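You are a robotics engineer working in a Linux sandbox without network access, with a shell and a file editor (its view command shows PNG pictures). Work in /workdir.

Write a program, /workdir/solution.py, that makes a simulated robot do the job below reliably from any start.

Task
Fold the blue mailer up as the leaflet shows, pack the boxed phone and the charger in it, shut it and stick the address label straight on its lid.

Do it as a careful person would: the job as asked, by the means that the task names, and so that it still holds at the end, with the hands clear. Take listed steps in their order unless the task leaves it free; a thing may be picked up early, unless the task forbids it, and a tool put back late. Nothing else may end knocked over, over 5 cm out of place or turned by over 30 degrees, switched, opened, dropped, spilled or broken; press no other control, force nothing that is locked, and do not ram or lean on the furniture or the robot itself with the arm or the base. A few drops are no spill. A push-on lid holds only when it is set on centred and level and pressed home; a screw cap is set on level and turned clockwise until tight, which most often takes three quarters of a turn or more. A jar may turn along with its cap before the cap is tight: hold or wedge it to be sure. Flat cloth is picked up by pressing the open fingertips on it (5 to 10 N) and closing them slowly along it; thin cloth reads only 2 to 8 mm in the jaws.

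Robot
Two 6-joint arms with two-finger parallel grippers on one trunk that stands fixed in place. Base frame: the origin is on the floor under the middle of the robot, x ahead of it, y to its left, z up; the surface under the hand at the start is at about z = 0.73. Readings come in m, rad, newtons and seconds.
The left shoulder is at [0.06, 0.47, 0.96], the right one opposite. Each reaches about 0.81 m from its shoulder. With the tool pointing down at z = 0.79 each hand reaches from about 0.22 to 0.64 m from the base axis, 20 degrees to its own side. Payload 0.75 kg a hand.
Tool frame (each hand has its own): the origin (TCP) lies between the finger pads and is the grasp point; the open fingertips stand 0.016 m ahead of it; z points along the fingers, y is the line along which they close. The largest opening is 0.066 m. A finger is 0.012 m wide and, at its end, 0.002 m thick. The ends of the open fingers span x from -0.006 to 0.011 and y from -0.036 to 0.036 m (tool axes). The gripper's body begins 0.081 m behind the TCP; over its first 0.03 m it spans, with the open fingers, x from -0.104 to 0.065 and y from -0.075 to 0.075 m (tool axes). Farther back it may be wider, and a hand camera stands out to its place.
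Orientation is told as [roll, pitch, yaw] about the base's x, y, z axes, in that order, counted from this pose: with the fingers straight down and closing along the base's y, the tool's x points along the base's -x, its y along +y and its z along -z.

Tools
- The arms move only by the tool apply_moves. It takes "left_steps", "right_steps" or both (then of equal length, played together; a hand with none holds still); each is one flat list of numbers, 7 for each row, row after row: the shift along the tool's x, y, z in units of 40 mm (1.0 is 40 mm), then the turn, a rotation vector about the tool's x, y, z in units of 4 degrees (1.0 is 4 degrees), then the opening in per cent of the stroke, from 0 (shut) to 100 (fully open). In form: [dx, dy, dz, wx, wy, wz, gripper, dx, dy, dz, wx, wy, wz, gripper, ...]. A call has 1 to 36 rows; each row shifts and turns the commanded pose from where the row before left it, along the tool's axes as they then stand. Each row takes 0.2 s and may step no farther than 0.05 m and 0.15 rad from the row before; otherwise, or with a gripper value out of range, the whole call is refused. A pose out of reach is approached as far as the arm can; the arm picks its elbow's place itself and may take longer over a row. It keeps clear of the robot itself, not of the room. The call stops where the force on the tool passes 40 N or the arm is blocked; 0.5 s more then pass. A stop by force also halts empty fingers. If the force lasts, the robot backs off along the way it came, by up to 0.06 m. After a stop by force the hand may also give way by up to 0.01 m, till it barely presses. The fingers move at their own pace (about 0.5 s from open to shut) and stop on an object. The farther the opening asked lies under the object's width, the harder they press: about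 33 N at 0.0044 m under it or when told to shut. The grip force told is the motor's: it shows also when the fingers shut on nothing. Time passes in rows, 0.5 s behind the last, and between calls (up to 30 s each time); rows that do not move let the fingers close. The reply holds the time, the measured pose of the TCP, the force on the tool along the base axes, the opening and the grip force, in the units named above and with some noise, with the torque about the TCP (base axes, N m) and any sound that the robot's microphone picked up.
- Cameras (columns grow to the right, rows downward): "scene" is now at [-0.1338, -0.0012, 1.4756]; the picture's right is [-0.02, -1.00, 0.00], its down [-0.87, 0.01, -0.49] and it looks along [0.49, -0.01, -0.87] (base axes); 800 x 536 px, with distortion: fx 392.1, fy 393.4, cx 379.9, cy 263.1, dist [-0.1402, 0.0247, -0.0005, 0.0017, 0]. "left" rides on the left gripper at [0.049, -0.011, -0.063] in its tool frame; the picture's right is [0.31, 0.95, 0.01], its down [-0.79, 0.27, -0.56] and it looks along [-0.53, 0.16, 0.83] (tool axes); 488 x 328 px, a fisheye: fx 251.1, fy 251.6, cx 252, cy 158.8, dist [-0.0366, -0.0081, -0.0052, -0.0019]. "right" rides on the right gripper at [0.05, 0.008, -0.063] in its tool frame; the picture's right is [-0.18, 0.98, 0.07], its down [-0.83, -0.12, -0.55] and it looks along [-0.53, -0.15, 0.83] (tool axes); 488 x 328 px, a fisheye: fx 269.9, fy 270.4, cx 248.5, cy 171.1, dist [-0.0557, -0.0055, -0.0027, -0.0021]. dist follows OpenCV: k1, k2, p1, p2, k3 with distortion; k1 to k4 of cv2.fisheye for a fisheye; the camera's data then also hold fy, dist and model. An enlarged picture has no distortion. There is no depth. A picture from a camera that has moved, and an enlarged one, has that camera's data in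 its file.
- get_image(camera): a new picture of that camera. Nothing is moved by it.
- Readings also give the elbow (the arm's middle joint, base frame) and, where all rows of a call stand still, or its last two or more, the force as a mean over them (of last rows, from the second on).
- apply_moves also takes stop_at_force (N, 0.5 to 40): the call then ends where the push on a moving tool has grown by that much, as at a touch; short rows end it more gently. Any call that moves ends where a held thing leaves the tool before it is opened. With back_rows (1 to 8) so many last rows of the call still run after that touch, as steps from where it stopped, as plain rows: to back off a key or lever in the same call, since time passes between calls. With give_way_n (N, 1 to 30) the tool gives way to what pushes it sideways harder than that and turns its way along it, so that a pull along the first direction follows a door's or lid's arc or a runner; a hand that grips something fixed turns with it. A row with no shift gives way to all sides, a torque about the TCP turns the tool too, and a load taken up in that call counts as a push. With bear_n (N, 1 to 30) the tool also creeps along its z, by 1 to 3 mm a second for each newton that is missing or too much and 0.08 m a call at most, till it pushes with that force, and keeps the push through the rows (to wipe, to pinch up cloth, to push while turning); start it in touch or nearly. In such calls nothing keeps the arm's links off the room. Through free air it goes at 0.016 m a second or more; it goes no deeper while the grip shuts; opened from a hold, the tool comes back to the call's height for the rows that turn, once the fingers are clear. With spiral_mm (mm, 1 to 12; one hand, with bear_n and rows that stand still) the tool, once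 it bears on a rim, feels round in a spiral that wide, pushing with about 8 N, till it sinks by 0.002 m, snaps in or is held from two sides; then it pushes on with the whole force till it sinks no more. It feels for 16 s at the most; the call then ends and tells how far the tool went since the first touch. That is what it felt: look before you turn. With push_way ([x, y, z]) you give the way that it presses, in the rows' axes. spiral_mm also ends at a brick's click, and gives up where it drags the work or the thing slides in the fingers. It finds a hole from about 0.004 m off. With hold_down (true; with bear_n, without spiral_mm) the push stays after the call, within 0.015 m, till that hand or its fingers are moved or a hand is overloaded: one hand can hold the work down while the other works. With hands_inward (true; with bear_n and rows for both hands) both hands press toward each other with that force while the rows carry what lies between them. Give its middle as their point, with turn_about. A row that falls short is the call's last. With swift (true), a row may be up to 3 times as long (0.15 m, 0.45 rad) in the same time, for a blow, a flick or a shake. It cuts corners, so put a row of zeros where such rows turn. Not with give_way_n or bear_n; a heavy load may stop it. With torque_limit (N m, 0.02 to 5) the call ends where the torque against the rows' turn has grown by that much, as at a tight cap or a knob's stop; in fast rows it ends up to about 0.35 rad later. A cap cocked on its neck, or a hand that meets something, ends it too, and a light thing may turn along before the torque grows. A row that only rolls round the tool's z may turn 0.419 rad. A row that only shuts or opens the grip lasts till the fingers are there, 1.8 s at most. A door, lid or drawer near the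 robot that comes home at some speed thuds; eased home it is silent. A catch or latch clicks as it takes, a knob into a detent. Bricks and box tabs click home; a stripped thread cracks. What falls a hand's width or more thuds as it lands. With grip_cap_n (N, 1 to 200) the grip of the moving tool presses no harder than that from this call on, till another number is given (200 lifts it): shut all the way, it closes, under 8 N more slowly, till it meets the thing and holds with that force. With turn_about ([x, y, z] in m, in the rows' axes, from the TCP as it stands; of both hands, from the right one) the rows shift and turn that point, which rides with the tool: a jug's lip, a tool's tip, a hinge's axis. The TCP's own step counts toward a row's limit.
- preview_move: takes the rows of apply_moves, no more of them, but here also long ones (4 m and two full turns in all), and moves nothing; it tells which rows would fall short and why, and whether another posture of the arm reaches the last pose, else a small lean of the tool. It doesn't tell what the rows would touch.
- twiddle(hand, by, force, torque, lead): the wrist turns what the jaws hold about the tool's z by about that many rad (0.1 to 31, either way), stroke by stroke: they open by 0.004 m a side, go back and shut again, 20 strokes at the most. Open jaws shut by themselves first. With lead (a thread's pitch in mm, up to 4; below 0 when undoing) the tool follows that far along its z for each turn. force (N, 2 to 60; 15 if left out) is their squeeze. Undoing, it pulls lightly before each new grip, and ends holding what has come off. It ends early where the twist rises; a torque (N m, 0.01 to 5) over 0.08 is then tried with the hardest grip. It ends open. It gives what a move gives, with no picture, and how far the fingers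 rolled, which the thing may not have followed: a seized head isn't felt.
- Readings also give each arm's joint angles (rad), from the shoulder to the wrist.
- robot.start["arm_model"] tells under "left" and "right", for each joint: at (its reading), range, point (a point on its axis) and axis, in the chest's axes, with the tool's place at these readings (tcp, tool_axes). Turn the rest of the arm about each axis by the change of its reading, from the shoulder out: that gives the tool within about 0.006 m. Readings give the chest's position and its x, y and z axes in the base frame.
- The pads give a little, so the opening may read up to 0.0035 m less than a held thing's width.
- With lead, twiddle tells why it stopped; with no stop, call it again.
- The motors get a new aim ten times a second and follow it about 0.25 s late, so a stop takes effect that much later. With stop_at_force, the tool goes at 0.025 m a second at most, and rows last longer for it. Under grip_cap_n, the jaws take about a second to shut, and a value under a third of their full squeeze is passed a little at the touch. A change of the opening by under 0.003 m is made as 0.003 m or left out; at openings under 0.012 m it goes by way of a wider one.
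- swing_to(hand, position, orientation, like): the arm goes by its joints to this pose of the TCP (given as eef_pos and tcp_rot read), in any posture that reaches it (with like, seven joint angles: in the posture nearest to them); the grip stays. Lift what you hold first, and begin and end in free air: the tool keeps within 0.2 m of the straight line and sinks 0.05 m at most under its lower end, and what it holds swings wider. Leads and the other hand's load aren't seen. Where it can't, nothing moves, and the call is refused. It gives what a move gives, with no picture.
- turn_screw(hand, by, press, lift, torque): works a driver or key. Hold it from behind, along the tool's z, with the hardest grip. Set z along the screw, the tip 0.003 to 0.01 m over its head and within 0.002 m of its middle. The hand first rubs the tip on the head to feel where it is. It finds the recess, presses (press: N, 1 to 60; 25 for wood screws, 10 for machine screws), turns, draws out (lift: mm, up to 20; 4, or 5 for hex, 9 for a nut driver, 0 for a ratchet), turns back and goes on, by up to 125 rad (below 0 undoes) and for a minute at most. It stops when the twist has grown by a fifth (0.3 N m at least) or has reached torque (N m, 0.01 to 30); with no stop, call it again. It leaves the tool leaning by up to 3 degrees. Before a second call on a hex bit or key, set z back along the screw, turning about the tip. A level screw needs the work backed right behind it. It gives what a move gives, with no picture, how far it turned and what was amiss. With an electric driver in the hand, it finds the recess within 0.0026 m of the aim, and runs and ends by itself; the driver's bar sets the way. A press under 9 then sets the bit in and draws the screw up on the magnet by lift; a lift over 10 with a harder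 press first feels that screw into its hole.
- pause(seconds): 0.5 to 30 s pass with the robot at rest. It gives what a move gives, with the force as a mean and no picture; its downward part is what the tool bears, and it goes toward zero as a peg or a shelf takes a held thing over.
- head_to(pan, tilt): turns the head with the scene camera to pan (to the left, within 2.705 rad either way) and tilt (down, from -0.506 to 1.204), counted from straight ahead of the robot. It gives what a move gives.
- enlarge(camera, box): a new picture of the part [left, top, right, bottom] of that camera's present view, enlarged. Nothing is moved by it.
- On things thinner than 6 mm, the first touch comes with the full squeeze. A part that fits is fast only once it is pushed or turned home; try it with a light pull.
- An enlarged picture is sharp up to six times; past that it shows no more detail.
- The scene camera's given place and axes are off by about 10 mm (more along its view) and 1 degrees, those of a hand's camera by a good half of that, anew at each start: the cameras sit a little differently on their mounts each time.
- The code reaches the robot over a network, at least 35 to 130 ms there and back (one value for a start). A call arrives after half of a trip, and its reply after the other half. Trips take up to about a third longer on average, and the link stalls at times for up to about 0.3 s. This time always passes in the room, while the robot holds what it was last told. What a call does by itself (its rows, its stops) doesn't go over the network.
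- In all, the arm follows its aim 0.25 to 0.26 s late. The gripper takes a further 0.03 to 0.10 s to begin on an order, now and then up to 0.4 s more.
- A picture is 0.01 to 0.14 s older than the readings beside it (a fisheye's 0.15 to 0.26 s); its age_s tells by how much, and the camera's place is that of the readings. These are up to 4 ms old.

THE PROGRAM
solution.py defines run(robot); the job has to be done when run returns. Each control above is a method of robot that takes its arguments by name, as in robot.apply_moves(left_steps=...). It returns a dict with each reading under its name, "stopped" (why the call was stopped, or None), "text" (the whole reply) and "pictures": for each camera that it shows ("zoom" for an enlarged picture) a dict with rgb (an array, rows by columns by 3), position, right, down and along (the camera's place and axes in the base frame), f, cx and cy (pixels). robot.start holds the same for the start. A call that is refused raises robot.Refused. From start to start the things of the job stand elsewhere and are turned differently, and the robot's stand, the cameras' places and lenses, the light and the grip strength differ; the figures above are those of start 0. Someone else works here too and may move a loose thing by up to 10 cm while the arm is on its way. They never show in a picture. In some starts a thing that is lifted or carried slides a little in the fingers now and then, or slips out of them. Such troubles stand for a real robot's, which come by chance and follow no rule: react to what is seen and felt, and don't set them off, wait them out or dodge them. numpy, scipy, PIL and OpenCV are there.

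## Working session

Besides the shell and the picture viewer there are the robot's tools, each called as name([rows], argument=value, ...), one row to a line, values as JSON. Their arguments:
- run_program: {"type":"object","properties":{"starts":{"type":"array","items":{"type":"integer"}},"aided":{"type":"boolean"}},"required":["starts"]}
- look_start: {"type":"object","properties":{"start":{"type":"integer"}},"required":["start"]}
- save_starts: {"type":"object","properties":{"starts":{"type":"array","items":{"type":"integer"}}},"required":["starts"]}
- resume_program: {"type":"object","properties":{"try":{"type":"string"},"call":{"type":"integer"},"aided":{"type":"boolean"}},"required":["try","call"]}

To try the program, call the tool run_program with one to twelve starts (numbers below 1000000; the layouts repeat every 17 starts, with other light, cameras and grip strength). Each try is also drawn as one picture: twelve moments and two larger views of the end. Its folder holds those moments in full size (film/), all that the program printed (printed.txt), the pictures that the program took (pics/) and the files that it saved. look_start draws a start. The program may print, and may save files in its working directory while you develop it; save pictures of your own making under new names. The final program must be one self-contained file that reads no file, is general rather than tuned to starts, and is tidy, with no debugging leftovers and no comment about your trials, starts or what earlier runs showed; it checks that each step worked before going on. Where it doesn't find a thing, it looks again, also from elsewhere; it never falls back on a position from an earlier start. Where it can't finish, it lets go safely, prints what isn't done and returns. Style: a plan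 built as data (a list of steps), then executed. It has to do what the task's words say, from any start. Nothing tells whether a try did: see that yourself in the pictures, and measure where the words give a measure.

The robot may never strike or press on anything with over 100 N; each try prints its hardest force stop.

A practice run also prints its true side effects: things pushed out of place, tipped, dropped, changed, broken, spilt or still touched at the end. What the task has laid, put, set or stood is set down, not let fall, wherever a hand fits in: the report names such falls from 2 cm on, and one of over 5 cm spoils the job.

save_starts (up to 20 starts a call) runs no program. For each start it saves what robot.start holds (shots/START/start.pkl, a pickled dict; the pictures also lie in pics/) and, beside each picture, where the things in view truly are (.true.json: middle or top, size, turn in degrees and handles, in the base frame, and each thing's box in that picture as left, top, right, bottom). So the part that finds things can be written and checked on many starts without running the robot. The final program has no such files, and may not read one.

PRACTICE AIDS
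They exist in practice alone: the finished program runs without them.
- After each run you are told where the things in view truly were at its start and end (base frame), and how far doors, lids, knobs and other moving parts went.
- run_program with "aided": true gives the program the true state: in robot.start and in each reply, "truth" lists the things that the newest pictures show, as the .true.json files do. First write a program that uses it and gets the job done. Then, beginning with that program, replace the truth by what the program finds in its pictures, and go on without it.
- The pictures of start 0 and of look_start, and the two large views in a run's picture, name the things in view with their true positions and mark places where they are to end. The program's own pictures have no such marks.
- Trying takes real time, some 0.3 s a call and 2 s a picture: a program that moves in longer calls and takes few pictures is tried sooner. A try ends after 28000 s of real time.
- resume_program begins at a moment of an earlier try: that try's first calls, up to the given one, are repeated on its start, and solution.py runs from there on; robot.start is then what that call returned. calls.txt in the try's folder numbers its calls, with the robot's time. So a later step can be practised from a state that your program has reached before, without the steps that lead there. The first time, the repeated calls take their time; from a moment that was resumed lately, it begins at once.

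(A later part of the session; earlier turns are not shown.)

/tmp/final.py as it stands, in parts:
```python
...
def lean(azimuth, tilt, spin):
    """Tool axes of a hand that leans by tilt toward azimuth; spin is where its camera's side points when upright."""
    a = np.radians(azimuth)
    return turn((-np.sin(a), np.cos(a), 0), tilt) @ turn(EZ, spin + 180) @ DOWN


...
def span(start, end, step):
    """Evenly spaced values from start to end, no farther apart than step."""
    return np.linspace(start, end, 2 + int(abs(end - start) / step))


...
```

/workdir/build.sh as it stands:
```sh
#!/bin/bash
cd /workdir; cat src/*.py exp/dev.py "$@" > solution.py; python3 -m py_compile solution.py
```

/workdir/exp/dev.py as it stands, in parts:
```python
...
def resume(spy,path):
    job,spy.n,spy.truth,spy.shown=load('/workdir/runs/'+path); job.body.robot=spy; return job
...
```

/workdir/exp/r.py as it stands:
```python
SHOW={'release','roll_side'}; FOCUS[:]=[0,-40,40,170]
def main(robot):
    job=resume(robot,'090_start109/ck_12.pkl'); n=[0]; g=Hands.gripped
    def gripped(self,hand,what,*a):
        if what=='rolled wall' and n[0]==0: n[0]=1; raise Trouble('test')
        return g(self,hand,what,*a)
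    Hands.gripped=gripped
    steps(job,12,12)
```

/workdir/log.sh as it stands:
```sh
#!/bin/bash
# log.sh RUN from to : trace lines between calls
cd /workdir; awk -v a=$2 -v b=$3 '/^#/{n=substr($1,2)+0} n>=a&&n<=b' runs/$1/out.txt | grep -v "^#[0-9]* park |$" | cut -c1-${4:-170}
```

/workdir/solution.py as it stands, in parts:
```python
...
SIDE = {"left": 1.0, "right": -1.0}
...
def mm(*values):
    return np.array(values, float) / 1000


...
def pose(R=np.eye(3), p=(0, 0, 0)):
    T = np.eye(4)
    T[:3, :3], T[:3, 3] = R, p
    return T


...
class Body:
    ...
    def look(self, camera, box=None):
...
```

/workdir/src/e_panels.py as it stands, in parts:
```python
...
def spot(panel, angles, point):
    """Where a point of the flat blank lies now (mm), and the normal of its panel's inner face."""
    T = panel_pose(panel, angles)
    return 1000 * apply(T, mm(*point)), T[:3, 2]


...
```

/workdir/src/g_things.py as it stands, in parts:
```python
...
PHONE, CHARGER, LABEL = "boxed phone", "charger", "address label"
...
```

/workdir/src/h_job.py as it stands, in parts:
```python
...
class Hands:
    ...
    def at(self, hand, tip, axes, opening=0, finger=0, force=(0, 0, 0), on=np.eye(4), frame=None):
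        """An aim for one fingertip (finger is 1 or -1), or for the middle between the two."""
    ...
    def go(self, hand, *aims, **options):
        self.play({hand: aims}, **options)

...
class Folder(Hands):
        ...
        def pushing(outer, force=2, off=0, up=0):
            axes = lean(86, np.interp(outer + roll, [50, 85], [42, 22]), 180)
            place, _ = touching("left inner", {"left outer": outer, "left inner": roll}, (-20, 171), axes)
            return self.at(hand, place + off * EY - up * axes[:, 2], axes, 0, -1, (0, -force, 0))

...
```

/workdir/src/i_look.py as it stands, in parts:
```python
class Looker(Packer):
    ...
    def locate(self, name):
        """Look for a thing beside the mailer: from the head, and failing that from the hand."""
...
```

```bash
cd /workdir && cat src/*.py > solution.py; ./log.sh 091_start109 0 999 170
```

```text
STEP 12 roll and lock the right side wall call 255 t 722
#257 roll_side R[-17 -183 35] e[3 -1 0] F[-2 -3 2] g0.0 | ro41
#260 roll_side R[-8 -79 24] e[1 2 3] F[0 5 1] g18.6 | F84 rfe89 rbe89 ro89 rt89 ri76
#262 roll_side R[-6 -87 16] e[1 3 5] F[-1 1 7] g24.8 | rt90 ri74
#264 roll_side R[-5 -88 17] e[2 2 5] F[-1 -4 0] g14.9 | ro90 rt73 ri99
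#266 roll_side R[-4 -90 16] e[3 0 4] F[2 5 0] g9.3 | rt68 ri112 box(369 66 729 y-7 t0)
roll and lock the right side wall: test
#268 release R[-2 -90 17] e[3 0 4] F[2 6 -2] g23.6 | ri100
#270 release R[-19 -98 82] e[1 0 1] F[2 6 -1] g23.2 | rfe88 ro51 rt50 ri60 box(366 64 730 y-8 t1)
#272 release L[6 87 5] e[0 -1 2] F[-2 0 -3] g16.1 | B78
#274 release L[-25 89 68] e[-1 0 2] F[3 -2 -3] g16.1 |
#276 SEE t750 m0.001 box(364 71 y-8.4) err(-2 6 -0.1) B79/78 lfe94/91 lbe91 ro51/51 ri107/110 rw0/7 | 
#278 clamp_ears L[10 89 12] e[0 -1 2] F[-2 2 2] g40.9 |
#279 clamp_ears L[9 90 4] e[-2 1 0] F[-1 1 13] g40.9 |
#281 pinch_wing R[127 -151 138] e[3 0 1] F[-5 -2 1] g43.1 |
#282 pinch_wing R[115 -108 105] e[3 0 1] F[-4 -4 2] g43.1 |
#283 pinch_wing R[108 -107 113] e[3 1 2] F[7 6 -4] g1.9 | L-35 rw20
#284 clamp_ears R[92 -108 119] e[4 1 3] F[6 6 -3] g1.9 | B86 L-32 rw8
#285 clamp_ears L[9 91 4] e[-2 1 0] F[-1 -1 11] g8.4 |
#286 clamp_ears L[9 91 4] e[-2 1 0] F[-1 1 12] g2.5 | lfe88 lbe87
#288 release R[90 -110 118] e[3 1 3] F[5 4 -2] g20.1 |
#290 release R[108 -167 153] e[3 0 1] F[5 4 -3] g20.1 |
#294 roll_side R[-18 -130 59] e[2 0 1] F[-2 -4 2] g0.0 |
#296 roll_side R[-17 -56 59] e[-9 26 38] F[-6 13 18] g11.8 | F88 rfe121 ro67 rt41 ri78
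#298 roll_side R[-16 -62 59] e[-9 28 48] F[-13 -2 35] g22.9 | rfe105 ro65 rt33 ri86
   STOP 299 stopped in row 2 (right hand): the force on the tool passed its limit at 50 N (the readings are from after the stop); the commanded pose is now the measured o
#299 roll_side R[-15 -62 56] e[-8 28 44] F[1 5 5] g3.7 | F92 rfe130 rbe94 ro72 rt44 ri74 box(368 64 729 y-8 t0)
roll and lock the right side wall: stopped in row 2 (right hand): the force on the tool passed its limit at 50 N (the readings are from after the stop)
#301 release R[-13 -60 59] e[0 2 3] F[1 0 2] g17.4 | F89 rfe101 rbe86 ro67
#303 release R[-31 -72 119] e[-1 -3 -5] F[0 2 -3] g18.0 | F84 rfe95 rt47 ri60
#305 release L[7 90 4] e[-1 0 0] F[1 0 2] g16.1 | B78 box(368 62 729 y-8 t0)
#307 release L[-24 91 63] e[-1 1 -4] F[3 -3 -3] g16.1 | ro51
#311 SEE t820 m0.001 box(365 68 y-7.4) err(-2 6 -0.0) lfe91/88 rfe89/94 ro51/51 ri105/107 rw0/8 | 
#313 clamp_ears L[10 90 10] e[0 0 0] F[-3 2 3] g41.2 |
#314 clamp_ears L[11 91 4] e[0 1 0] F[-4 3 22] g40.6 |
#316 pinch_wing R[124 -149 138] e[1 1 0] F[-3 -2 1] g42.8 |
#317 pinch_wing R[111 -108 105] e[0 0 0] F[-5 -5 1] g42.8 |
#318 pinch_wing R[104 -107 111] e[0 1 0] F[5 6 -4] g1.9 | L-35 rw20
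#319 clamp_ears R[88 -108 117] e[0 1 0] F[7 6 -4] g1.9 | B87 L-32 rw8
#320 clamp_ears L[11 91 4] e[0 2 0] F[-2 1 19] g8.7 |
#321 clamp_ears L[11 91 4] e[0 2 0] F[1 0 14] g2.5 |
#323 release R[86 -110 116] e[-1 1 0] F[4 3 -3] g20.1 |
#325 release R[104 -168 152] e[0 0 0] F[5 3 -4] g20.1 |
#329 roll_side R[-20 -129 59] e[0 1 0] F[-2 -4 1] g0.0 |
   STOP 330 stopped in row 24 (right hand): the force on the tool passed its limit at 44 N (the readings are from after the stop); the commanded pose is now the measured 
#330 roll_side R[-21 -56 62] e[-12 25 41] F[-3 -7 1] g23.2 | rfe103 rbe99 ro60 ri70
roll and lock the right side wall: stopped in row 24 (right hand): the force on the tool passed its limit at 44 N (the readings are from after the stop)
#332 release R[-18 -63 64] e[1 1 2] F[0 -1 1] g37.5 | rfe82 ro51 rt49
#334 release R[-34 -69 125] e[0 -1 -5] F[0 0 -2] g37.5 | ri60
#336 release L[10 90 4] e[1 -1 1] F[0 -1 -1] g16.1 | B78
#338 release L[-22 92 63] e[-1 1 -4] F[3 -3 -3] g16.1 |
#342 SEE t888 m0.001 box(366 68 y-6.5) err(-2 6 -0.0) rfe89/82 ro50/50 ri107/109 rw0/8 | 
#344 clamp_ears L[10 90 10] e[0 1 0] F[-3 1 3] g41.2 |
#345 clamp_ears L[10 91 4] e[0 2 0] F[-5 2 18] g40.9 | box(370 61 729 y-7 t0)
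#347 pinch_wing R[123 -150 138] e[1 0 0] F[-4 -3 0] g43.1 |
#348 pinch_wing R[111 -108 105] e[1 0 1] F[-4 -4 2] g43.1 |
#349 pinch_wing R[105 -108 111] e[1 1 -1] F[5 3 0] g1.9 | L-35 rw20
#350 clamp_ears R[89 -109 116] e[1 0 0] F[7 5 -4] g1.9 | B87 L-33 rw8
#351 clamp_ears L[11 92 3] e[0 2 -1] F[-2 0 18] g8.7 |
#352 clamp_ears L[11 91 4] e[0 1 0] F[-1 1 15] g2.5 |
#354 release R[87 -112 116] e[0 -1 1] F[1 1 -2] g20.1 |
#356 release R[104 -167 153] e[0 0 1] F[5 3 -3] g20.1 |
#360 roll_side R[-21 -131 58] e[-1 0 0] F[-2 -4 2] g0.0 |
#362 roll_side R[-21 -56 59] e[-13 26 38] F[-6 12 19] g12.7 | F88 rfe117 ro69 rt39 ri79
#364 roll_side R[-20 -60 59] e[-13 30 48] F[-14 -1 33] g21.7 | box(372 60 729 y-6 t0)
   STOP 365 stopped in row 1 (right hand): the force on the tool passed its limit at 49 N (the readings are from after the stop); the commanded pose is now the measured o
#365 roll_side R[-19 -60 56] e[-12 30 44] F[-1 -1 5] g8.4 | F91 rfe126 ro71 rt44 ri74
roll and lock the right side wall: stopped in row 1 (right hand): the force on the tool passed its limit at 49 N (the readings are from after the stop)
#367 release R[-17 -58 60] e[0 2 3] F[0 2 3] g21.7 | F88 rfe98 rbe91 ro65
#369 release R[-35 -70 119] e[-2 -3 -5] F[3 5 -2] g22.0 | F84 rfe92 rt47 ri60
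#371 release L[9 90 4] e[0 -1 1] F[-1 1 1] g16.1 | B78
#373 release L[-23 92 63] e[-1 2 -3] F[3 -3 -3] g16.1 | ro51
#374 park | rbe87
#377 SEE t959 m0.001 box(369 65 y-5.3) err(-2 6 -0.1) ro51/51 ri105/107 rw0/8 | 
#379 clamp_ears L[10 90 10] e[0 1 0] F[-4 3 2] g40.9 |
#380 clamp_ears L[10 91 4] e[-1 2 0] F[-3 1 23] g40.9 |
#382 pinch_wing R[123 -150 138] e[0 0 0] F[-6 -3 1] g42.8 |
#383 pinch_wing R[112 -108 105] e[1 0 1] F[-4 -4 2] g42.8 |
#384 pinch_wing R[105 -107 111] e[1 1 0] F[6 4 -3] g1.9 | rw20
#385 clamp_ears R[89 -109 116] e[1 1 0] F[6 5 -4] g1.9 | B87 rw8
#386 clamp_ears L[11 91 4] e[1 1 0] F[-1 0 17] g8.4 |
#387 clamp_ears L[11 91 4] e[1 2 0] F[0 1 14] g2.5 | box(373 58 729 y-5 t0)
#389 release R[87 -111 115] e[-1 -1 0] F[1 -1 -2] g20.1 |
#391 release R[104 -167 153] e[0 1 1] F[5 4 -2] g20.1 |
#395 roll_side R[-21 -128 60] e[-1 2 1] F[-2 -4 2] g0.0 |
#397 roll_side R[-21 -56 59] e[-12 25 38] F[-7 11 20] g12.4 | F89 rfe125 ro67 rt38 ri80
#399 roll_side R[-18 -61 59] e[-12 29 48] F[-16 -6 36] g22.9 | rfe113 rbe90 rt34 ri85 box(375 57 729 y-4 t0)
   STOP 400 stopped in row 2 (right hand): the force on the tool passed its limit at 52 N (the readings are from after the stop); the commanded pose is now the measured o
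#400 roll_side R[-17 -63 56] e[-10 27 44] F[1 3 6] g5.6 | F92 rfe131 rbe91 ro70 rt45 ri74
roll and lock the right side wall: stopped in row 2 (right hand): the force on the tool passed its limit at 52 N (the readings are from after the stop)
#402 release R[-16 -61 59] e[0 2 3] F[1 3 3] g19.8 | F89 rfe101 rbe87 ro66
#404 release R[-34 -72 120] e[-2 -3 -5] F[1 2 -3] g20.1 | F84 rfe95 rt47 ri60
#406 release L[10 90 4] e[-1 0 0] F[1 0 1] g15.8 | B78
#408 release L[-22 91 63] e[-1 2 -4] F[3 -3 -4] g16.1 | ro51
#412 SEE t1029 m0.001 box(373 62 y-3.3) err(-2 6 -0.0) rfe89/95 ro51/51 ri105/107 rw0/8 | 
#415 hold_front L[-52 52 22] e[0 0 0] F[-3 2 2] g25.7 |
#416 hold_front L[-51 51 22] e[1 -1 0] F[3 -4 18] g2.2 | F88 B76 box(378 56 729 y-4 t0)
#417 carry L[-53 57 21] e[-2 -2 -1] F[-1 -3 14] g2.2 | box(372 59 729 y-7 t0)
#419 release L[-51 53 23] e[1 -1 1] F[1 0 -3] g24.2 | F84 box(373 60 729 y-9 t0)
#421 release L[-53 77 88] e[-1 1 0] F[4 -3 -2] g24.2 |
#423 SEE t1052 m0.000 box(370 66 y-8.4) err(-2 6 0.1) rfe89/94 rw0/8 | 
#425 clamp_ears L[10 90 10] e[0 0 0] F[-4 3 2] g40.9 |
#426 clamp_ears L[10 91 4] e[-1 1 0] F[-2 2 19] g40.9 |
#428 pinch_wing R[129 -149 135] e[1 0 0] F[-4 -2 2] g42.5 |
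#429 pinch_wing R[116 -108 102] e[1 0 0] F[-4 -4 1] g42.5 |
#430 pinch_wing R[109 -107 110] e[0 1 0] F[6 4 -4] g1.9 | L-35 rw21
#431 clamp_ears R[88 -109 117] e[0 1 1] F[6 6 -3] g1.9 | B87 L-32 rw8
#432 clamp_ears L[10 91 4] e[0 1 0] F[-2 0 15] g8.1 |
#433 clamp_ears L[11 91 4] e[0 1 0] F[-1 -1 15] g2.2 |
#435 release R[87 -110 116] e[0 1 1] F[4 5 -3] g20.1 |
#437 release R[104 -168 153] e[0 0 1] F[4 4 -3] g20.1 |
#441 roll_side R[-20 -130 58] e[0 0 -1] F[-3 -3 2] g0.0 |
#443 roll_side R[-20 -59 59] e[-12 23 39] F[-8 7 21] g13.6 | F88 rfe132 ro65 rt41 ri78
   STOP 444 stopped in row 5 (right hand): the force on the tool passed its limit at 40 N (the readings are from after the stop); the commanded pose is now the measured o
#444 roll_side R[-19 -63 60] e[-12 27 49] F[-1 -1 7] g23.6 | rfe124 box(375 59 729 y-8 t0)
roll and lock the right side wall: stopped in row 5 (right hand): the force on the tool passed its limit at 40 N (the readings are from after the stop)
#446 release R[-17 -61 62] e[0 2 2] F[0 5 5] g37.2 | rfe101 ro59 rt44 ri75
#448 release R[-33 -71 124] e[-1 -2 -4] F[0 -1 -3] g37.5 | F84 rfe93 rt48 ri60
#450 release L[10 91 4] e[0 0 0] F[-1 1 2] g15.8 | B78 box(375 57 729 y-8 t0)
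#452 release L[-23 92 63] e[-1 2 -3] F[4 -3 -4] g16.1 | ro51
#456 SEE t1123 m0.001 box(372 63 y-7.7) err(-3 6 0.3) rfe89/93 ro51/51 ri106/107 rw0/8 | 
Traceback (most recent call last):
  File "solution.py", line 2240, in run
    try: main(Spy(robot))
         ~~~~^^^^^^^^^^^^
  File "solution.py", line 2282, in main
    steps(job,12,12)
    ~~~~~^^^^^^^^^^^
  File "solution.py", line 2236, in steps
    save(job,k); print('STEP',k,s.name,'call',job.body.robot.n,'t',round(job.body.reply['t'])); job.carry_out(s,rest)
                                                                                                ~~~~~~~~~~~~~^^^^^^^^
  File "solution.py", line 2090, in carry_out
    raise Trouble("it didn't work in six tries")
<run_path>.Trouble: it didn't work in six tries
```

```bash
cd /workdir && ./ed <<'EOF'
sub('h','''        def rolling(angle):
''','''        def straddling(outer, force=2, off=0, up=0):
            axes = lean(86, np.interp(outer, [50, 85], [45, 26]), 180)
            place, normal = spot("left outer", {"left outer": outer}, (-14, 140, -off / 2))
            return self.at(hand, place - up * axes[:, 2], axes, np.interp(outer, [50, 85], [64, 48]), 1, force * normal)

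        def rolling(angle):
''')
sub('h','''        self.go(hand, pushing(outer, 0, 16, 70), pushing(outer, 0, 14), step=20)
''','''        raising = pushing if roll < 60 else straddling  # A wall that has come undone stays half rolled.
        self.go(hand, raising(outer, 0, 16, 70), raising(outer, 0, 14), step=20)
''')
sub('h','''*map(pushing, span(outer, 85, 12))''','''*map(raising, span(outer, 85, 12))''')
EOF
sed -i 's/^SHOW={.*}; /SHOW=set(); /' exp/r.py; ./build.sh exp/truth.py exp/r.py
```

```text
(no output)
```

resume_program(try="090_start109", call=255, aided=true)

```text
start 109: the program ran to its end; ended at 829 s after 41 calls; force stops 0; side effects: post box is still touched; post box left front ear is still touched; post box left back ear is still touched; post box left side is still touched; picture: runs/092_start109/film.png
truly, at the start (base frame, m): blue mailer middle [0.326, -0.028, 0.729], turned -94.0 degrees; boxed phone middle [0.386, 0.406, 0.736], turned -134.0 degrees; blue mailer inside top [0.33, -0.028, 0.73], turned -94.0 degrees; charger middle [0.543, 0.123, 0.736], turned 65.0 degrees; address label middle [0.442, -0.308, 0.803], turned -83.0 degrees; blue mailer left inner wall middle [0.338, 0.16, 0.729], turned to -0.0 degrees (shut 90.0, open 0.0); blue mailer left wall top middle [0.336, 0.128, 0.729], turned to -0.0 degrees (shut 90.0, open 0.0); blue mailer left back ear middle [0.413, 0.08, 0.729], turned to 0.0 degrees (shut 90.0, open 0.0); blue mailer left outer wall middle [0.334, 0.095, 0.729], turned to -0.0 degrees (shut 90.0, open 0.0); blue mailer right outer wall middle [0.319, -0.15, 0.729], turned to -0.0 degrees (shut 90.0, open 0.0); blue mailer right back ear middle [0.399, -0.145,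 0.729], turned to 0.0 degrees (shut 90.0, open 0.0); blue mailer right wall top middle [0.317, -0.183, 0.729], turned to -0.0 degrees (shut 90.0, open 0.0); blue mailer right front ear middle [0.24, -0.135, 0.729], turned to -0.0 degrees (shut 90.0, open 0.0); blue mailer left lid wing middle [0.493, 0.066, 0.729], turned to 0.0 degrees (shut 90.0, open 0.0); blue mailer back wall middle [0.407, -0.033, 0.729], turned to -0.0 degrees (shut 90.0, open 0.0); blue mailer right inner wall middle [0.315, -0.215, 0.729], turned to -0.0 degrees (shut 90.0, open 0.0)
truly, at the end (base frame, m): blue mailer middle [0.369, 0.066, 0.729], turned -98.0 degrees; boxed phone middle [0.386, 0.406, 0.736], turned -134.0 degrees; blue mailer inside top [0.373, 0.065, 0.73], turned -98.0 degrees; charger middle [0.546, 0.279, 0.736], turned 65.0 degrees; address label middle [0.442, -0.308, 0.803], turned -83.0 degrees; blue mailer left front ear middle [0.352, 0.159, 0.758], turned to 88.9 degrees (shut 90.0, open 0.0); blue mailer left back ear middle [0.412, 0.151, 0.759], turned to 87.7 degrees (shut 90.0, open 0.0); blue mailer left outer wall middle [0.385, 0.187, 0.729], turned to -0.0 degrees (shut 90.0, open 0.0); blue mailer left wall top middle [0.39, 0.22, 0.729], turned to 0.2 degrees (shut 90.0, open 0.0); blue mailer left inner wall middle [0.394, 0.252, 0.729], turned to -0.0 degrees (shut 90.0, open 0.0); blue mailer front wall middle [0.317, 0.073, 0.758], turned to 88.4 degrees (shut 90.0, open 0.0); blue mailer back wall middle [0.422, 0.058, 0.758], turned to 85.7 degrees (shut 90.0, open 0.0); blue mailer left lid wing middle [0.467, 0.157, 0.829], turned to 2.2 degrees (shut 90.0, open 0.0); blue mailer lid middle [0.454, 0.054, 0.828], turned to -32.2 degrees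 (shut 90.0, open 0.0); blue mailer right wall top middle [0.357, -0.024, 0.788], turned to 94.4 degrees (shut 90.0, open 0.0); blue mailer right lid wing middle [0.438, -0.048, 0.83], turned to 7.6 degrees (shut 90.0, open 0.0)
truly, parts that move: blue mailer left inner wall turns from 90 (shut) to 0 (open) degrees: -0 at the start, -0 to -0 on the way, -0 at the end; blue mailer left wall top turns from 90 (shut) to 0 (open) degrees: -0 at the start, -0 to 0.2 on the way, 0.2 at the end; blue mailer left back ear turns from 90 (shut) to 0 (open) degrees: 0 at the start, 0 to 90.1 on the way, 87.7 at the end; blue mailer left outer wall turns from 90 (shut) to 0 (open) degrees: -0 at the start, -0 to 0.9 on the way, -0 at the end; blue mailer right outer wall turns from 90 (shut) to 0 (open) degrees: -0 at the start, -0 to 90.7 on the way, 89.5 at the end; blue mailer right back ear turns from 90 (shut) to 0 (open) degrees: 0 at the start, 0 to 97.2 on the way, 89.5 at the end; blue mailer right wall top turns from 90 (shut) to 0 (open) degrees: -0 at the start, -0 to 94.6 on the way, 94.4 at the end; blue mailer right front ear turns from 90 (shut) to 0 (open) degrees: -0 at the start, -0 to 94.3 on the way, 89.4 at the end
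```

```bash
cd /workdir && cat src/*.py > solution.py; ./log.sh 092_start109 0 999 150 | grep -v "pinch_wing\|clamp_ears\|release" | head -40; grep "STEP 16\|STEP 22\|^CAL" runs/090_start116/out.txt
```

```text
STEP 12 roll and lock the right side wall call 255 t 722
#256 roll_side R[-17 -183 35] e[3 0 0] F[-2 -3 2] g0.0 | ro41
#258 roll_side R[-8 -79 26] e[0 2 6] F[-1 4 2] g18.3 | F84 rfe89 rbe89 ro89 rt90 ri74
#259 roll_side R[-7 -86 17] e[0 4 6] F[-2 0 7] g25.4 | rt92 ri71
#260 roll_side R[-6 -86 18] e[1 4 6] F[-1 -1 0] g17.7 | rt78 ri89
#261 roll_side R[-5 -91 17] e[2 -1 5] F[1 5 1] g9.3 | rt71 ri110 box(369 65 729 y-7 t0)
roll and lock the right side wall: test
#267 SEE t749 m0.001 box(366 72 y-7.8) err(-2 6 -0.0) B79/78 lfe94/91 lbe91 ro51/51 ri110/112 rw0/7 | 
#282 roll_side R[-12 -130 33] e[2 -1 1] F[-2 -3 3] g62.0 |
   STOP 283 stopped in row 20 (right hand): the held thing left the tool; the commanded pose is now the measured one
#283 roll_side R[-8 -82 20] e[1 0 -1] F[2 4 2] g14.9 | rbe89 ro89 rt73 ri99
#284 roll_side R[-8 -90 8] e[-1 0 -3] F[0 0 4] g24.5 | rt76 ri95
#285 roll_side R[-8 -91 7] e[-1 -1 -5] F[0 -1 -3] g8.4 | rt69 ri111
   TEXT 286 heard: click
#286 roll_side R[-8 -92 5] e[-1 -2 -11] F[7 12 10] g8.4 | F86 rt81 ri100
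#287 roll_side R[-9 -92 4] e[-1 -2 -12] F[5 13 11] g8.4 | lfe89 rt83 ri97
#290 roll_side R[-9 -91 61] e[1 -3 -6] F[-1 -2 1] g3.1 |
#291 bear R[-9 -91 59] e[1 -2 -5] F[0 -3 17] g2.2 | rt95 ri85
#292 bear R[-9 -91 59] e[1 -2 -3] F[0 -2 18] g2.2 |
#293 roll_side R[-9 -90 77] e[1 -2 -3] F[0 -1 -3] g3.1 |
#296 SEE t828 m0.003 box(367 72 y-7.7) err(-2 6 -0.2) F88/88 B88/86 L-37/-32 lfe94/89 ro89 ri132 rw0/8 | 
END 13 call 296 t 829
CAL call 31 [358.   64.  733.8] -35.05777856754657
STEP 16 pack the boxed phone call 307 t 872
STEP 22 stick the address label on call 405 t 1126
```

```bash
cd /workdir && cat > exp/r.py <<'EOF'
def main(robot):
    global recognise
    job=resume(robot,'090_start116/ck_cal.pkl'); r0=recognise
    def recognise(view,name,*a):
        if view.camera=='scene': return None
        r0(view,name,*a)
    for name in (LABEL,PHONE,CHARGER):
        try: job.locate(name)
        except Trouble as t: print(t)
EOF
./build.sh exp/truth.py exp/r.py
```

```text
(no output)
```

resume_program(try="090_start116", call=31, aided=true)

```text
start 116: the program ran to its end; ended at 143 s after 78 calls; force stops 0; side effects: none; picture: runs/093_start116/film.png
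truly, at the start (base frame, m): blue mailer middle [0.358, 0.063, 0.735], turned -126.0 degrees; boxed phone middle [0.635, 0.186, 0.742], turned -1.0 degrees; blue mailer inside top [0.361, 0.061, 0.737], turned -126.0 degrees; charger middle [0.524, 0.381, 0.742], turned 104.0 degrees; address label middle [0.478, -0.389, 0.809], turned -79.0 degrees; blue mailer right back ear middle [0.356, -0.075, 0.735], turned to 0.0 degrees (shut 90.0, open 0.0); blue mailer right outer wall middle [0.285, -0.037, 0.735], turned to -0.0 degrees (shut 90.0, open 0.0); blue mailer right wall top middle [0.266, -0.063, 0.735], turned to -0.0 degrees (shut 90.0, open 0.0); blue mailer right lid wing middle [0.427, -0.115, 0.735], turned to 0.0 degrees (shut 90.0, open 0.0); blue mailer right inner wall middle [0.247, -0.089, 0.735], turned to -0.0 degrees (shut 90.0, open 0.0); blue mailer left front ear middle [0.36, 0.201, 0.735], turned to -0.0 degrees (shut 90.0, open 0.0); blue mailer back wall middle [0.423, 0.015, 0.735], turned to -0.0 degrees (shut 90.0, open 0.0); blue mailer left outer wall middle [0.43, 0.162, 0.735], turned to -0.0 degrees (shut 90.0, open 0.0); blue mailer right front ear middle [0.227, 0.019, 0.735], turned to -0.0 degrees (shut 90.0, open 0.0); blue mailer left wall top middle [0.45, 0.189, 0.735], turned to -0.0 degrees (shut 90.0, open 0.0); blue mailer lid middle [0.488, -0.032, 0.735], turned to -0.0 degrees (shut 90.0, open 0.0)
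truly, at the end (base frame, m): blue mailer middle [0.358, 0.063, 0.735], turned -126.0 degrees; boxed phone middle [0.635, 0.186, 0.742], turned -1.0 degrees; blue mailer inside top [0.361, 0.061, 0.737], turned -126.0 degrees; charger middle [0.524, 0.381, 0.742], turned 104.0 degrees; address label middle [0.478, -0.389, 0.809], turned -79.0 degrees; wide grey plug middle [0.516, 0.501, 0.738], turned -96.0 degrees; small grey plug middle [0.486, 0.453, 0.738], turned -57.0 degrees; small black plug middle [0.477, 0.595, 0.738], turned -45.0 degrees; grey lead middle [0.379, 0.464, 0.736]; label feeder middle [0.522, -0.38, 0.771], turned -79.0 degrees; wide black plug middle [0.494, 0.649, 0.738], turned -72.0 degrees; black lead middle [0.367, 0.613, 0.736]; white phone middle [0.671, 0.549, 0.779], turned -93.0 degrees; blue phone middle [0.665, 0.46, 0.779], turned -93.0 degrees; purple phone middle [0.676, 0.639, 0.779], turned -93.0 degrees; blue mailer left inner wall middle [0.469, 0.215, 0.735], turned to -0.0 degrees (shut 90.0, open 0.0)
truly, parts that move: blue mailer right back ear turns from 90 (shut) to 0 (open) degrees: 0 at the start, 0 to 0 on the way, 0 at the end; blue mailer right outer wall turns from 90 (shut) to 0 (open) degrees: -0 at the start, -0 to -0 on the way, -0 at the end; blue mailer right wall top turns from 90 (shut) to 0 (open) degrees: -0 at the start, -0 to -0 on the way, -0 at the end; blue mailer right lid wing turns from 90 (shut) to 0 (open) degrees: 0 at the start, 0 to 0 on the way, 0 at the end; blue mailer right inner wall turns from 90 (shut) to 0 (open) degrees: -0 at the start, -0 to -0 on the way, -0 at the end; blue mailer left front ear turns from 90 (shut) to 0 (open) degrees: -0 at the start, -0 to -0 on the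 way, -0 at the end; blue mailer back wall turns from 90 (shut) to 0 (open) degrees: -0 at the start, -0 to -0 on the way, -0 at the end; blue mailer left outer wall turns from 90 (shut) to 0 (open) degrees: -0 at the start, -0 to -0 on the way, -0 at the end
```

```bash
cd /workdir && cat src/*.py > solution.py; ./log.sh 093_start116 0 999 90 | grep -v " locate "
```

```text
#35 REC addre right NO s0.27 sh0.27 322 -150 y-37.4 err(-156 239 -48.4) | 
#37 REC addre right NO s0.26 sh0.17 330 -163 y7.6 err(-148 226 -3.4) | 
#39 REC addre right NO s0.26 sh0.28 322 -195 y-37.0 err(-156 194 -48.0) | 
#41 REC addre right NO s0.32 sh0.37 400 -420 y-77.7 err(-78 -31 -88.7) | 
#43 REC addre right NO s0.37 sh0.52 247 -432 y87.9 err(-231 -43 76.9) | 
#45 REC addre right NO s0.31 sh0.43 279 -470 y-2.4 err(-199 -81 -13.4) | 
#47 REC addre right NO s0.27 sh0.15 577 -26 y45.6 err(99 363 34.6) | 
#49 REC addre right NO s0.29 sh0.33 377 -163 y-28.8 err(-101 226 -39.8) | 
#51 REC addre right NO s0.30 sh0.25 314 -217 y-4.4 err(-164 172 -15.4) | 
#53 REC addre right yes s0.62 sh0.93 484 -387 y12.3 err(6 2 1.3) | 
#55 REC addre right yes s0.69 sh1.00 483 -389 y12.3 err(5 0 1.3) | 
#57 REC addre right NO s0.37 sh0.35 442 -466 y90.8 err(-36 -77 79.8) | 
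the address label isn't in sight
#61 REC boxed left NO s0.33 sh0.45 347 90 y54.3 err(-288 -96 55.3) | 
#63 REC boxed left NO s0.34 sh0.50 365 150 y-37.5 err(-270 -36 -36.5) | 
#65 REC boxed left NO s0.39 sh0.42 288 188 y-34.8 err(-347 2 -33.8) | 
#67 REC boxed left NO s0.34 sh0.20 354 280 y-37.2 err(-281 94 -36.2) | 
#69 REC boxed left NO s0.45 sh0.35 362 461 y-2.7 err(-273 275 -1.7) | 
#71 REC boxed left NO s0.50 sh0.28 358 466 y-3.9 err(-277 280 -2.9) | 
#73 REC boxed left NO s0.42 sh0.43 360 94 y55.0 err(-275 -92 56.0) | 
#75 REC boxed left NO s0.43 sh0.32 546 133 y-29.0 err(-89 -53 -28.0) | 
#77 REC boxed left NO s0.36 sh0.60 485 211 y-35.7 err(-150 25 -34.7) | 
#79 REC boxed left NO s0.40 sh0.25 562 300 y-75.5 err(-73 114 -74.5) | 
#81 REC boxed left NO s0.49 sh0.30 544 483 y63.7 err(-91 297 64.7) | 
#83 REC boxed left NO s0.52 sh0.22 370 469 y-2.6 err(-265 283 -1.6) | 
the boxed phone isn't in sight
#87 REC charg left yes s0.74 sh0.67 191 106 y-90.3 err(-333 -275 -14.3) | 
#89 REC charg left NO s0.74 sh0.53 192 154 y-91.7 err(-332 -227 -15.7) | 
#91 REC charg left NO s0.68 sh0.25 201 224 y62.0 err(-323 -157 -42.0) | 
#93 REC charg left yes s0.61 sh0.63 215 282 y-90.8 err(-309 -99 -14.8) | 
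#95 REC charg left NO s0.60 sh0.53 204 405 y-2.7 err(-320 24 73.3) | 
#97 REC charg left yes s0.60 sh0.60 208 464 y-3.0 err(-316 83 73.0) | 
#99 REC charg left NO s0.35 sh0.18 336 16 y-2.1 err(-188 -365 73.9) | 
#101 REC charg left NO s0.36 sh0.22 338 96 y-1.9 err(-186 -285 74.1) | 
#103 REC charg left NO s0.38 sh0.23 338 176 y-2.7 err(-186 -205 73.3) | 
#105 REC charg left yes s0.96 sh0.98 520 384 y-75.4 err(-4 3 0.6) | 
#107 REC charg left yes s0.95 sh0.97 520 385 y-75.4 err(-4 4 0.6) | 
#109 REC charg left NO s0.39 sh0.25 335 416 y-0.0 err(-189 35 76.0) | 
the charger isn't in sight
```

```bash
cd /workdir && ./ed <<'EOF'
sub('i','''        for x, y in product((300, 470), range(130, 531, 80)):
            if not thing:
                self.go(hand, self.at(hand, (x, y, 190), lean(0, 0, 90), 66, frame=table), rest=2)
                area = table @ pose(p=mm(x - 20, (y - 30) * SIDE[hand], 0))
                thing = recognise(self.body.look(hand), name, area, (0.14, 0.08), 90)
''','''        for (x, tilt), y in product(((350, 0), (550, 22)), range(130, 531, 80)):
            if not thing:
                axes = lean(180, tilt, 90)
                self.go(hand, self.at(hand, (x, y, 0) - 190 * axes[:, 2], axes, 66, frame=table), rest=2)
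                area = table @ pose(p=mm(x, (y - 30) * SIDE[hand], 0))
                thing = recognise(self.body.look(hand), name, area, (0.11, 0.08), 90)
''')
EOF
./build.sh exp/truth.py exp/r.py; grep -n "product(((350" solution.py
```

```text
1812:        for (x, tilt), y in product(((350, 0), (550, 22)), range(130, 531, 80)):
```

resume_program(try="090_start116", call=31, aided=true)

```text
start 116: the program ran to its end; ended at 143 s after 78 calls; force stops 0; side effects: none; picture: runs/094_start116/film.png
truly, at the start (base frame, m): blue mailer middle [0.358, 0.063, 0.735], turned -126.0 degrees; boxed phone middle [0.635, 0.186, 0.742], turned -1.0 degrees; blue mailer inside top [0.361, 0.061, 0.737], turned -126.0 degrees; charger middle [0.524, 0.381, 0.742], turned 104.0 degrees; address label middle [0.478, -0.389, 0.809], turned -79.0 degrees; blue mailer right back ear middle [0.356, -0.075, 0.735], turned to 0.0 degrees (shut 90.0, open 0.0); blue mailer right outer wall middle [0.285, -0.037, 0.735], turned to -0.0 degrees (shut 90.0, open 0.0); blue mailer right wall top middle [0.266, -0.063, 0.735], turned to -0.0 degrees (shut 90.0, open 0.0); blue mailer right lid wing middle [0.427, -0.115, 0.735], turned to 0.0 degrees (shut 90.0, open 0.0); blue mailer right inner wall middle [0.247, -0.089, 0.735], turned to -0.0 degrees (shut 90.0, open 0.0); blue mailer left front ear middle [0.36, 0.201, 0.735], turned to -0.0 degrees (shut 90.0, open 0.0); blue mailer back wall middle [0.423, 0.015, 0.735], turned to -0.0 degrees (shut 90.0, open 0.0); blue mailer left outer wall middle [0.43, 0.162, 0.735], turned to -0.0 degrees (shut 90.0, open 0.0); blue mailer right front ear middle [0.227, 0.019, 0.735], turned to -0.0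 degrees (shut 90.0, open 0.0); blue mailer left wall top middle [0.45, 0.189, 0.735], turned to -0.0 degrees (shut 90.0, open 0.0); blue mailer lid middle [0.488, -0.032, 0.735], turned to -0.0 degrees (shut 90.0, open 0.0)
truly, at the end (base frame, m): blue mailer middle [0.358, 0.063, 0.735], turned -126.0 degrees; boxed phone middle [0.635, 0.186, 0.742], turned -1.0 degrees; blue mailer inside top [0.361, 0.061, 0.737], turned -126.0 degrees; charger middle [0.524, 0.381, 0.742], turned 104.0 degrees; address label middle [0.478, -0.389, 0.809], turned -79.0 degrees; wide grey plug middle [0.516, 0.501, 0.738], turned -96.0 degrees; small grey plug middle [0.486, 0.453, 0.738], turned -57.0 degrees; small black plug middle [0.477, 0.595, 0.738], turned -45.0 degrees; grey lead middle [0.379, 0.464, 0.736]; label feeder middle [0.522, -0.38, 0.771], turned -79.0 degrees; wide black plug middle [0.494, 0.649, 0.738], turned -72.0 degrees; black lead middle [0.367, 0.613, 0.736]; white phone middle [0.671, 0.549, 0.779], turned -93.0 degrees; blue phone middle [0.665, 0.46, 0.779], turned -93.0 degrees; purple phone middle [0.676, 0.639, 0.779], turned -93.0 degrees; blue mailer left inner wall middle [0.469, 0.215, 0.735], turned to -0.0 degrees (shut 90.0, open 0.0)
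truly, parts that move: blue mailer right back ear turns from 90 (shut) to 0 (open) degrees: 0 at the start, 0 to 0 on the way, 0 at the end; blue mailer right outer wall turns from 90 (shut) to 0 (open) degrees: -0 at the start, -0 to -0 on the way, -0 at the end; blue mailer right wall top turns from 90 (shut) to 0 (open) degrees: -0 at the start, -0 to -0 on the way, -0 at the end; blue mailer right lid wing turns from 90 (shut) to 0 (open) degrees: 0 at the start, 0 to 0 on the way, 0 at the end; blue mailer right inner wall turns from 90 (shut) to 0 (open) degrees: -0 at the start, -0 to -0 on the way, -0 at the end; blue mailer left front ear turns from 90 (shut) to 0 (open) degrees: -0 at the start, -0 to -0 on the way, -0 at the end; blue mailer back wall turns from 90 (shut) to 0 (open) degrees: -0 at the start, -0 to -0 on the way, -0 at the end; blue mailer left outer wall turns from 90 (shut) to 0 (open) degrees: -0 at the start, -0 to -0 on the way, -0 at the end
```

```bash
cd /workdir && cat src/*.py > solution.py; R=$(ls runs | tail -1); echo $R; ./log.sh $R 0 999 90 | grep -v " locate "
```

```text
094_start116
#35 REC addre right NO s0.28 sh0.25 241 -53 y49.7 err(-237 336 38.7) | 
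#37 REC addre right NO s0.27 sh0.13 345 -166 y8.5 err(-133 223 -2.5) | 
#39 REC addre right NO s0.28 sh0.32 322 -198 y52.8 err(-156 191 41.8) | 
#41 REC addre right NO s0.27 sh0.32 415 -424 y-77.6 err(-63 -35 -88.6) | 
#43 REC addre right NO s0.32 sh0.32 412 -442 y-77.9 err(-66 -53 -88.9) | 
#45 REC addre right NO s0.37 sh0.45 245 -470 y-0.7 err(-233 -81 -11.7) | 
#47 REC addre right NO s0.31 sh0.43 643 -131 y80.0 err(165 258 69.0) | 
#49 REC addre right NO s0.32 sh0.43 641 -146 y80.3 err(163 243 69.3) | 
#51 REC addre right NO s0.28 sh0.30 645 -216 y14.3 err(167 173 3.3) | 
#53 REC addre right NO s0.58 sh0.73 483 -387 y12.2 err(5 2 1.2) | 
#55 REC addre right yes s0.61 sh0.83 482 -389 y12.1 err(4 0 1.1) | 
#57 REC addre right NO s0.39 sh0.43 489 -423 y16.5 err(11 -34 5.5) | 
the address label isn't in sight
#61 REC boxed left NO s0.35 sh0.48 363 49 y54.2 err(-272 -137 55.2) | 
#63 REC boxed left NO s0.46 sh0.63 439 161 y-36.6 err(-196 -25 -35.6) | 
#65 REC boxed left NO s0.37 sh0.38 291 188 y-35.2 err(-344 2 -34.2) | 
#67 REC boxed left NO s0.34 sh0.23 420 393 y10.9 err(-215 207 11.9) | 
#69 REC boxed left NO s0.48 sh0.28 365 461 y-2.5 err(-270 275 -1.5) | 
#71 REC boxed left NO s0.54 sh0.27 363 467 y-4.2 err(-272 281 -3.2) | 
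#73 REC boxed left NO s0.32 sh0.30 573 123 y6.4 err(-62 -63 7.4) | 
#75 REC boxed left yes s1.00 sh1.00 631 191 y-0.2 err(-4 5 0.8) | 
#77 REC boxed left yes s1.00 sh1.00 632 192 y-0.2 err(-3 6 0.8) | 
#79 REC boxed left NO s0.38 sh0.33 507 269 y-35.6 err(-128 83 -34.6) | 
#81 REC boxed left NO s0.40 sh0.53 634 486 y-92.1 err(-1 300 88.9) | 
#83 REC boxed left NO s0.50 sh0.45 518 462 y0.9 err(-117 276 1.9) | 
the boxed phone isn't in sight
#87 REC charg left NO s0.18 sh0.25 241 19 y20.9 err(-283 -362 -83.1) | 
#89 REC charg left NO s0.21 sh0.42 440 228 y52.3 err(-84 -153 -51.7) | 
#91 REC charg left NO s0.25 sh0.42 441 231 y52.4 err(-83 -150 -51.6) | 
#93 REC charg left NO s0.21 sh0.20 231 269 y-47.7 err(-293 -112 28.3) | 
#95 REC charg left NO s0.21 sh0.18 236 381 y-48.0 err(-288 0 28.0) | 
#97 REC charg left NO s0.24 sh0.13 466 568 y53.3 err(-58 187 -50.7) | 
#99 REC charg left NO s0.19 sh0.30 442 35 y11.4 err(-82 -346 87.4) | 
#101 REC charg left NO s0.33 sh0.40 573 190 y89.5 err(49 -191 -14.5) | 
#103 REC charg left NO s0.33 sh0.22 575 200 y87.9 err(51 -181 -16.1) | 
#105 REC charg left yes s0.95 sh0.83 520 386 y-75.3 err(-4 5 0.7) | 
#107 REC charg left yes s0.96 sh0.95 520 385 y-75.2 err(-4 4 0.8) | 
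#109 REC charg left NO s0.55 sh0.10 598 490 y50.7 err(74 109 -53.3) | 
the charger isn't in sight
```

```bash
cd /workdir && cat src/*.py > solution.py && python3 -m py_compile solution.py && cp -r src old/src_095 && awk 'length>120' solution.py | wc -l; grep -n "truth\|pickle\|open(\|dbg\|Spy" solution.py; grep -n "print(" solution.py; wc -l solution.py; python3 -m pyflakes solution.py 2>&1 | head
```

```text
0
1672:    def on_print(self, y, z, force=0, opening=40):
1682:        self.go("left", self.on_print(55, 60), self.on_print(55, 10))
1683:        self.go("left", self.on_print(55, 0, 5), step=4)
1685:        self.go("left", self.on_print(55, 0), self.on_print(50, 14), self.on_print(10, 14), self.on_print(10, 0),
1686:                self.on_print(10, 0, 5), step=5)
1692:        self.go("left", self.on_print(10, 0), self.on_print(10, 15), step=5)
1694:            self.go("left", *[self.on_print(y, z, force, opening)
2078:                print(f"{step.name}: {trouble}")
2091:                print(f"{step.name}: {trouble}")
2144:        print("The mailer is packed, shut and labelled.")
2146:        print(f"Stopped: {trouble}. Not done: {'; '.join(todo)}.")
2148 solution.py
python3.13: No module named pyflakes
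```

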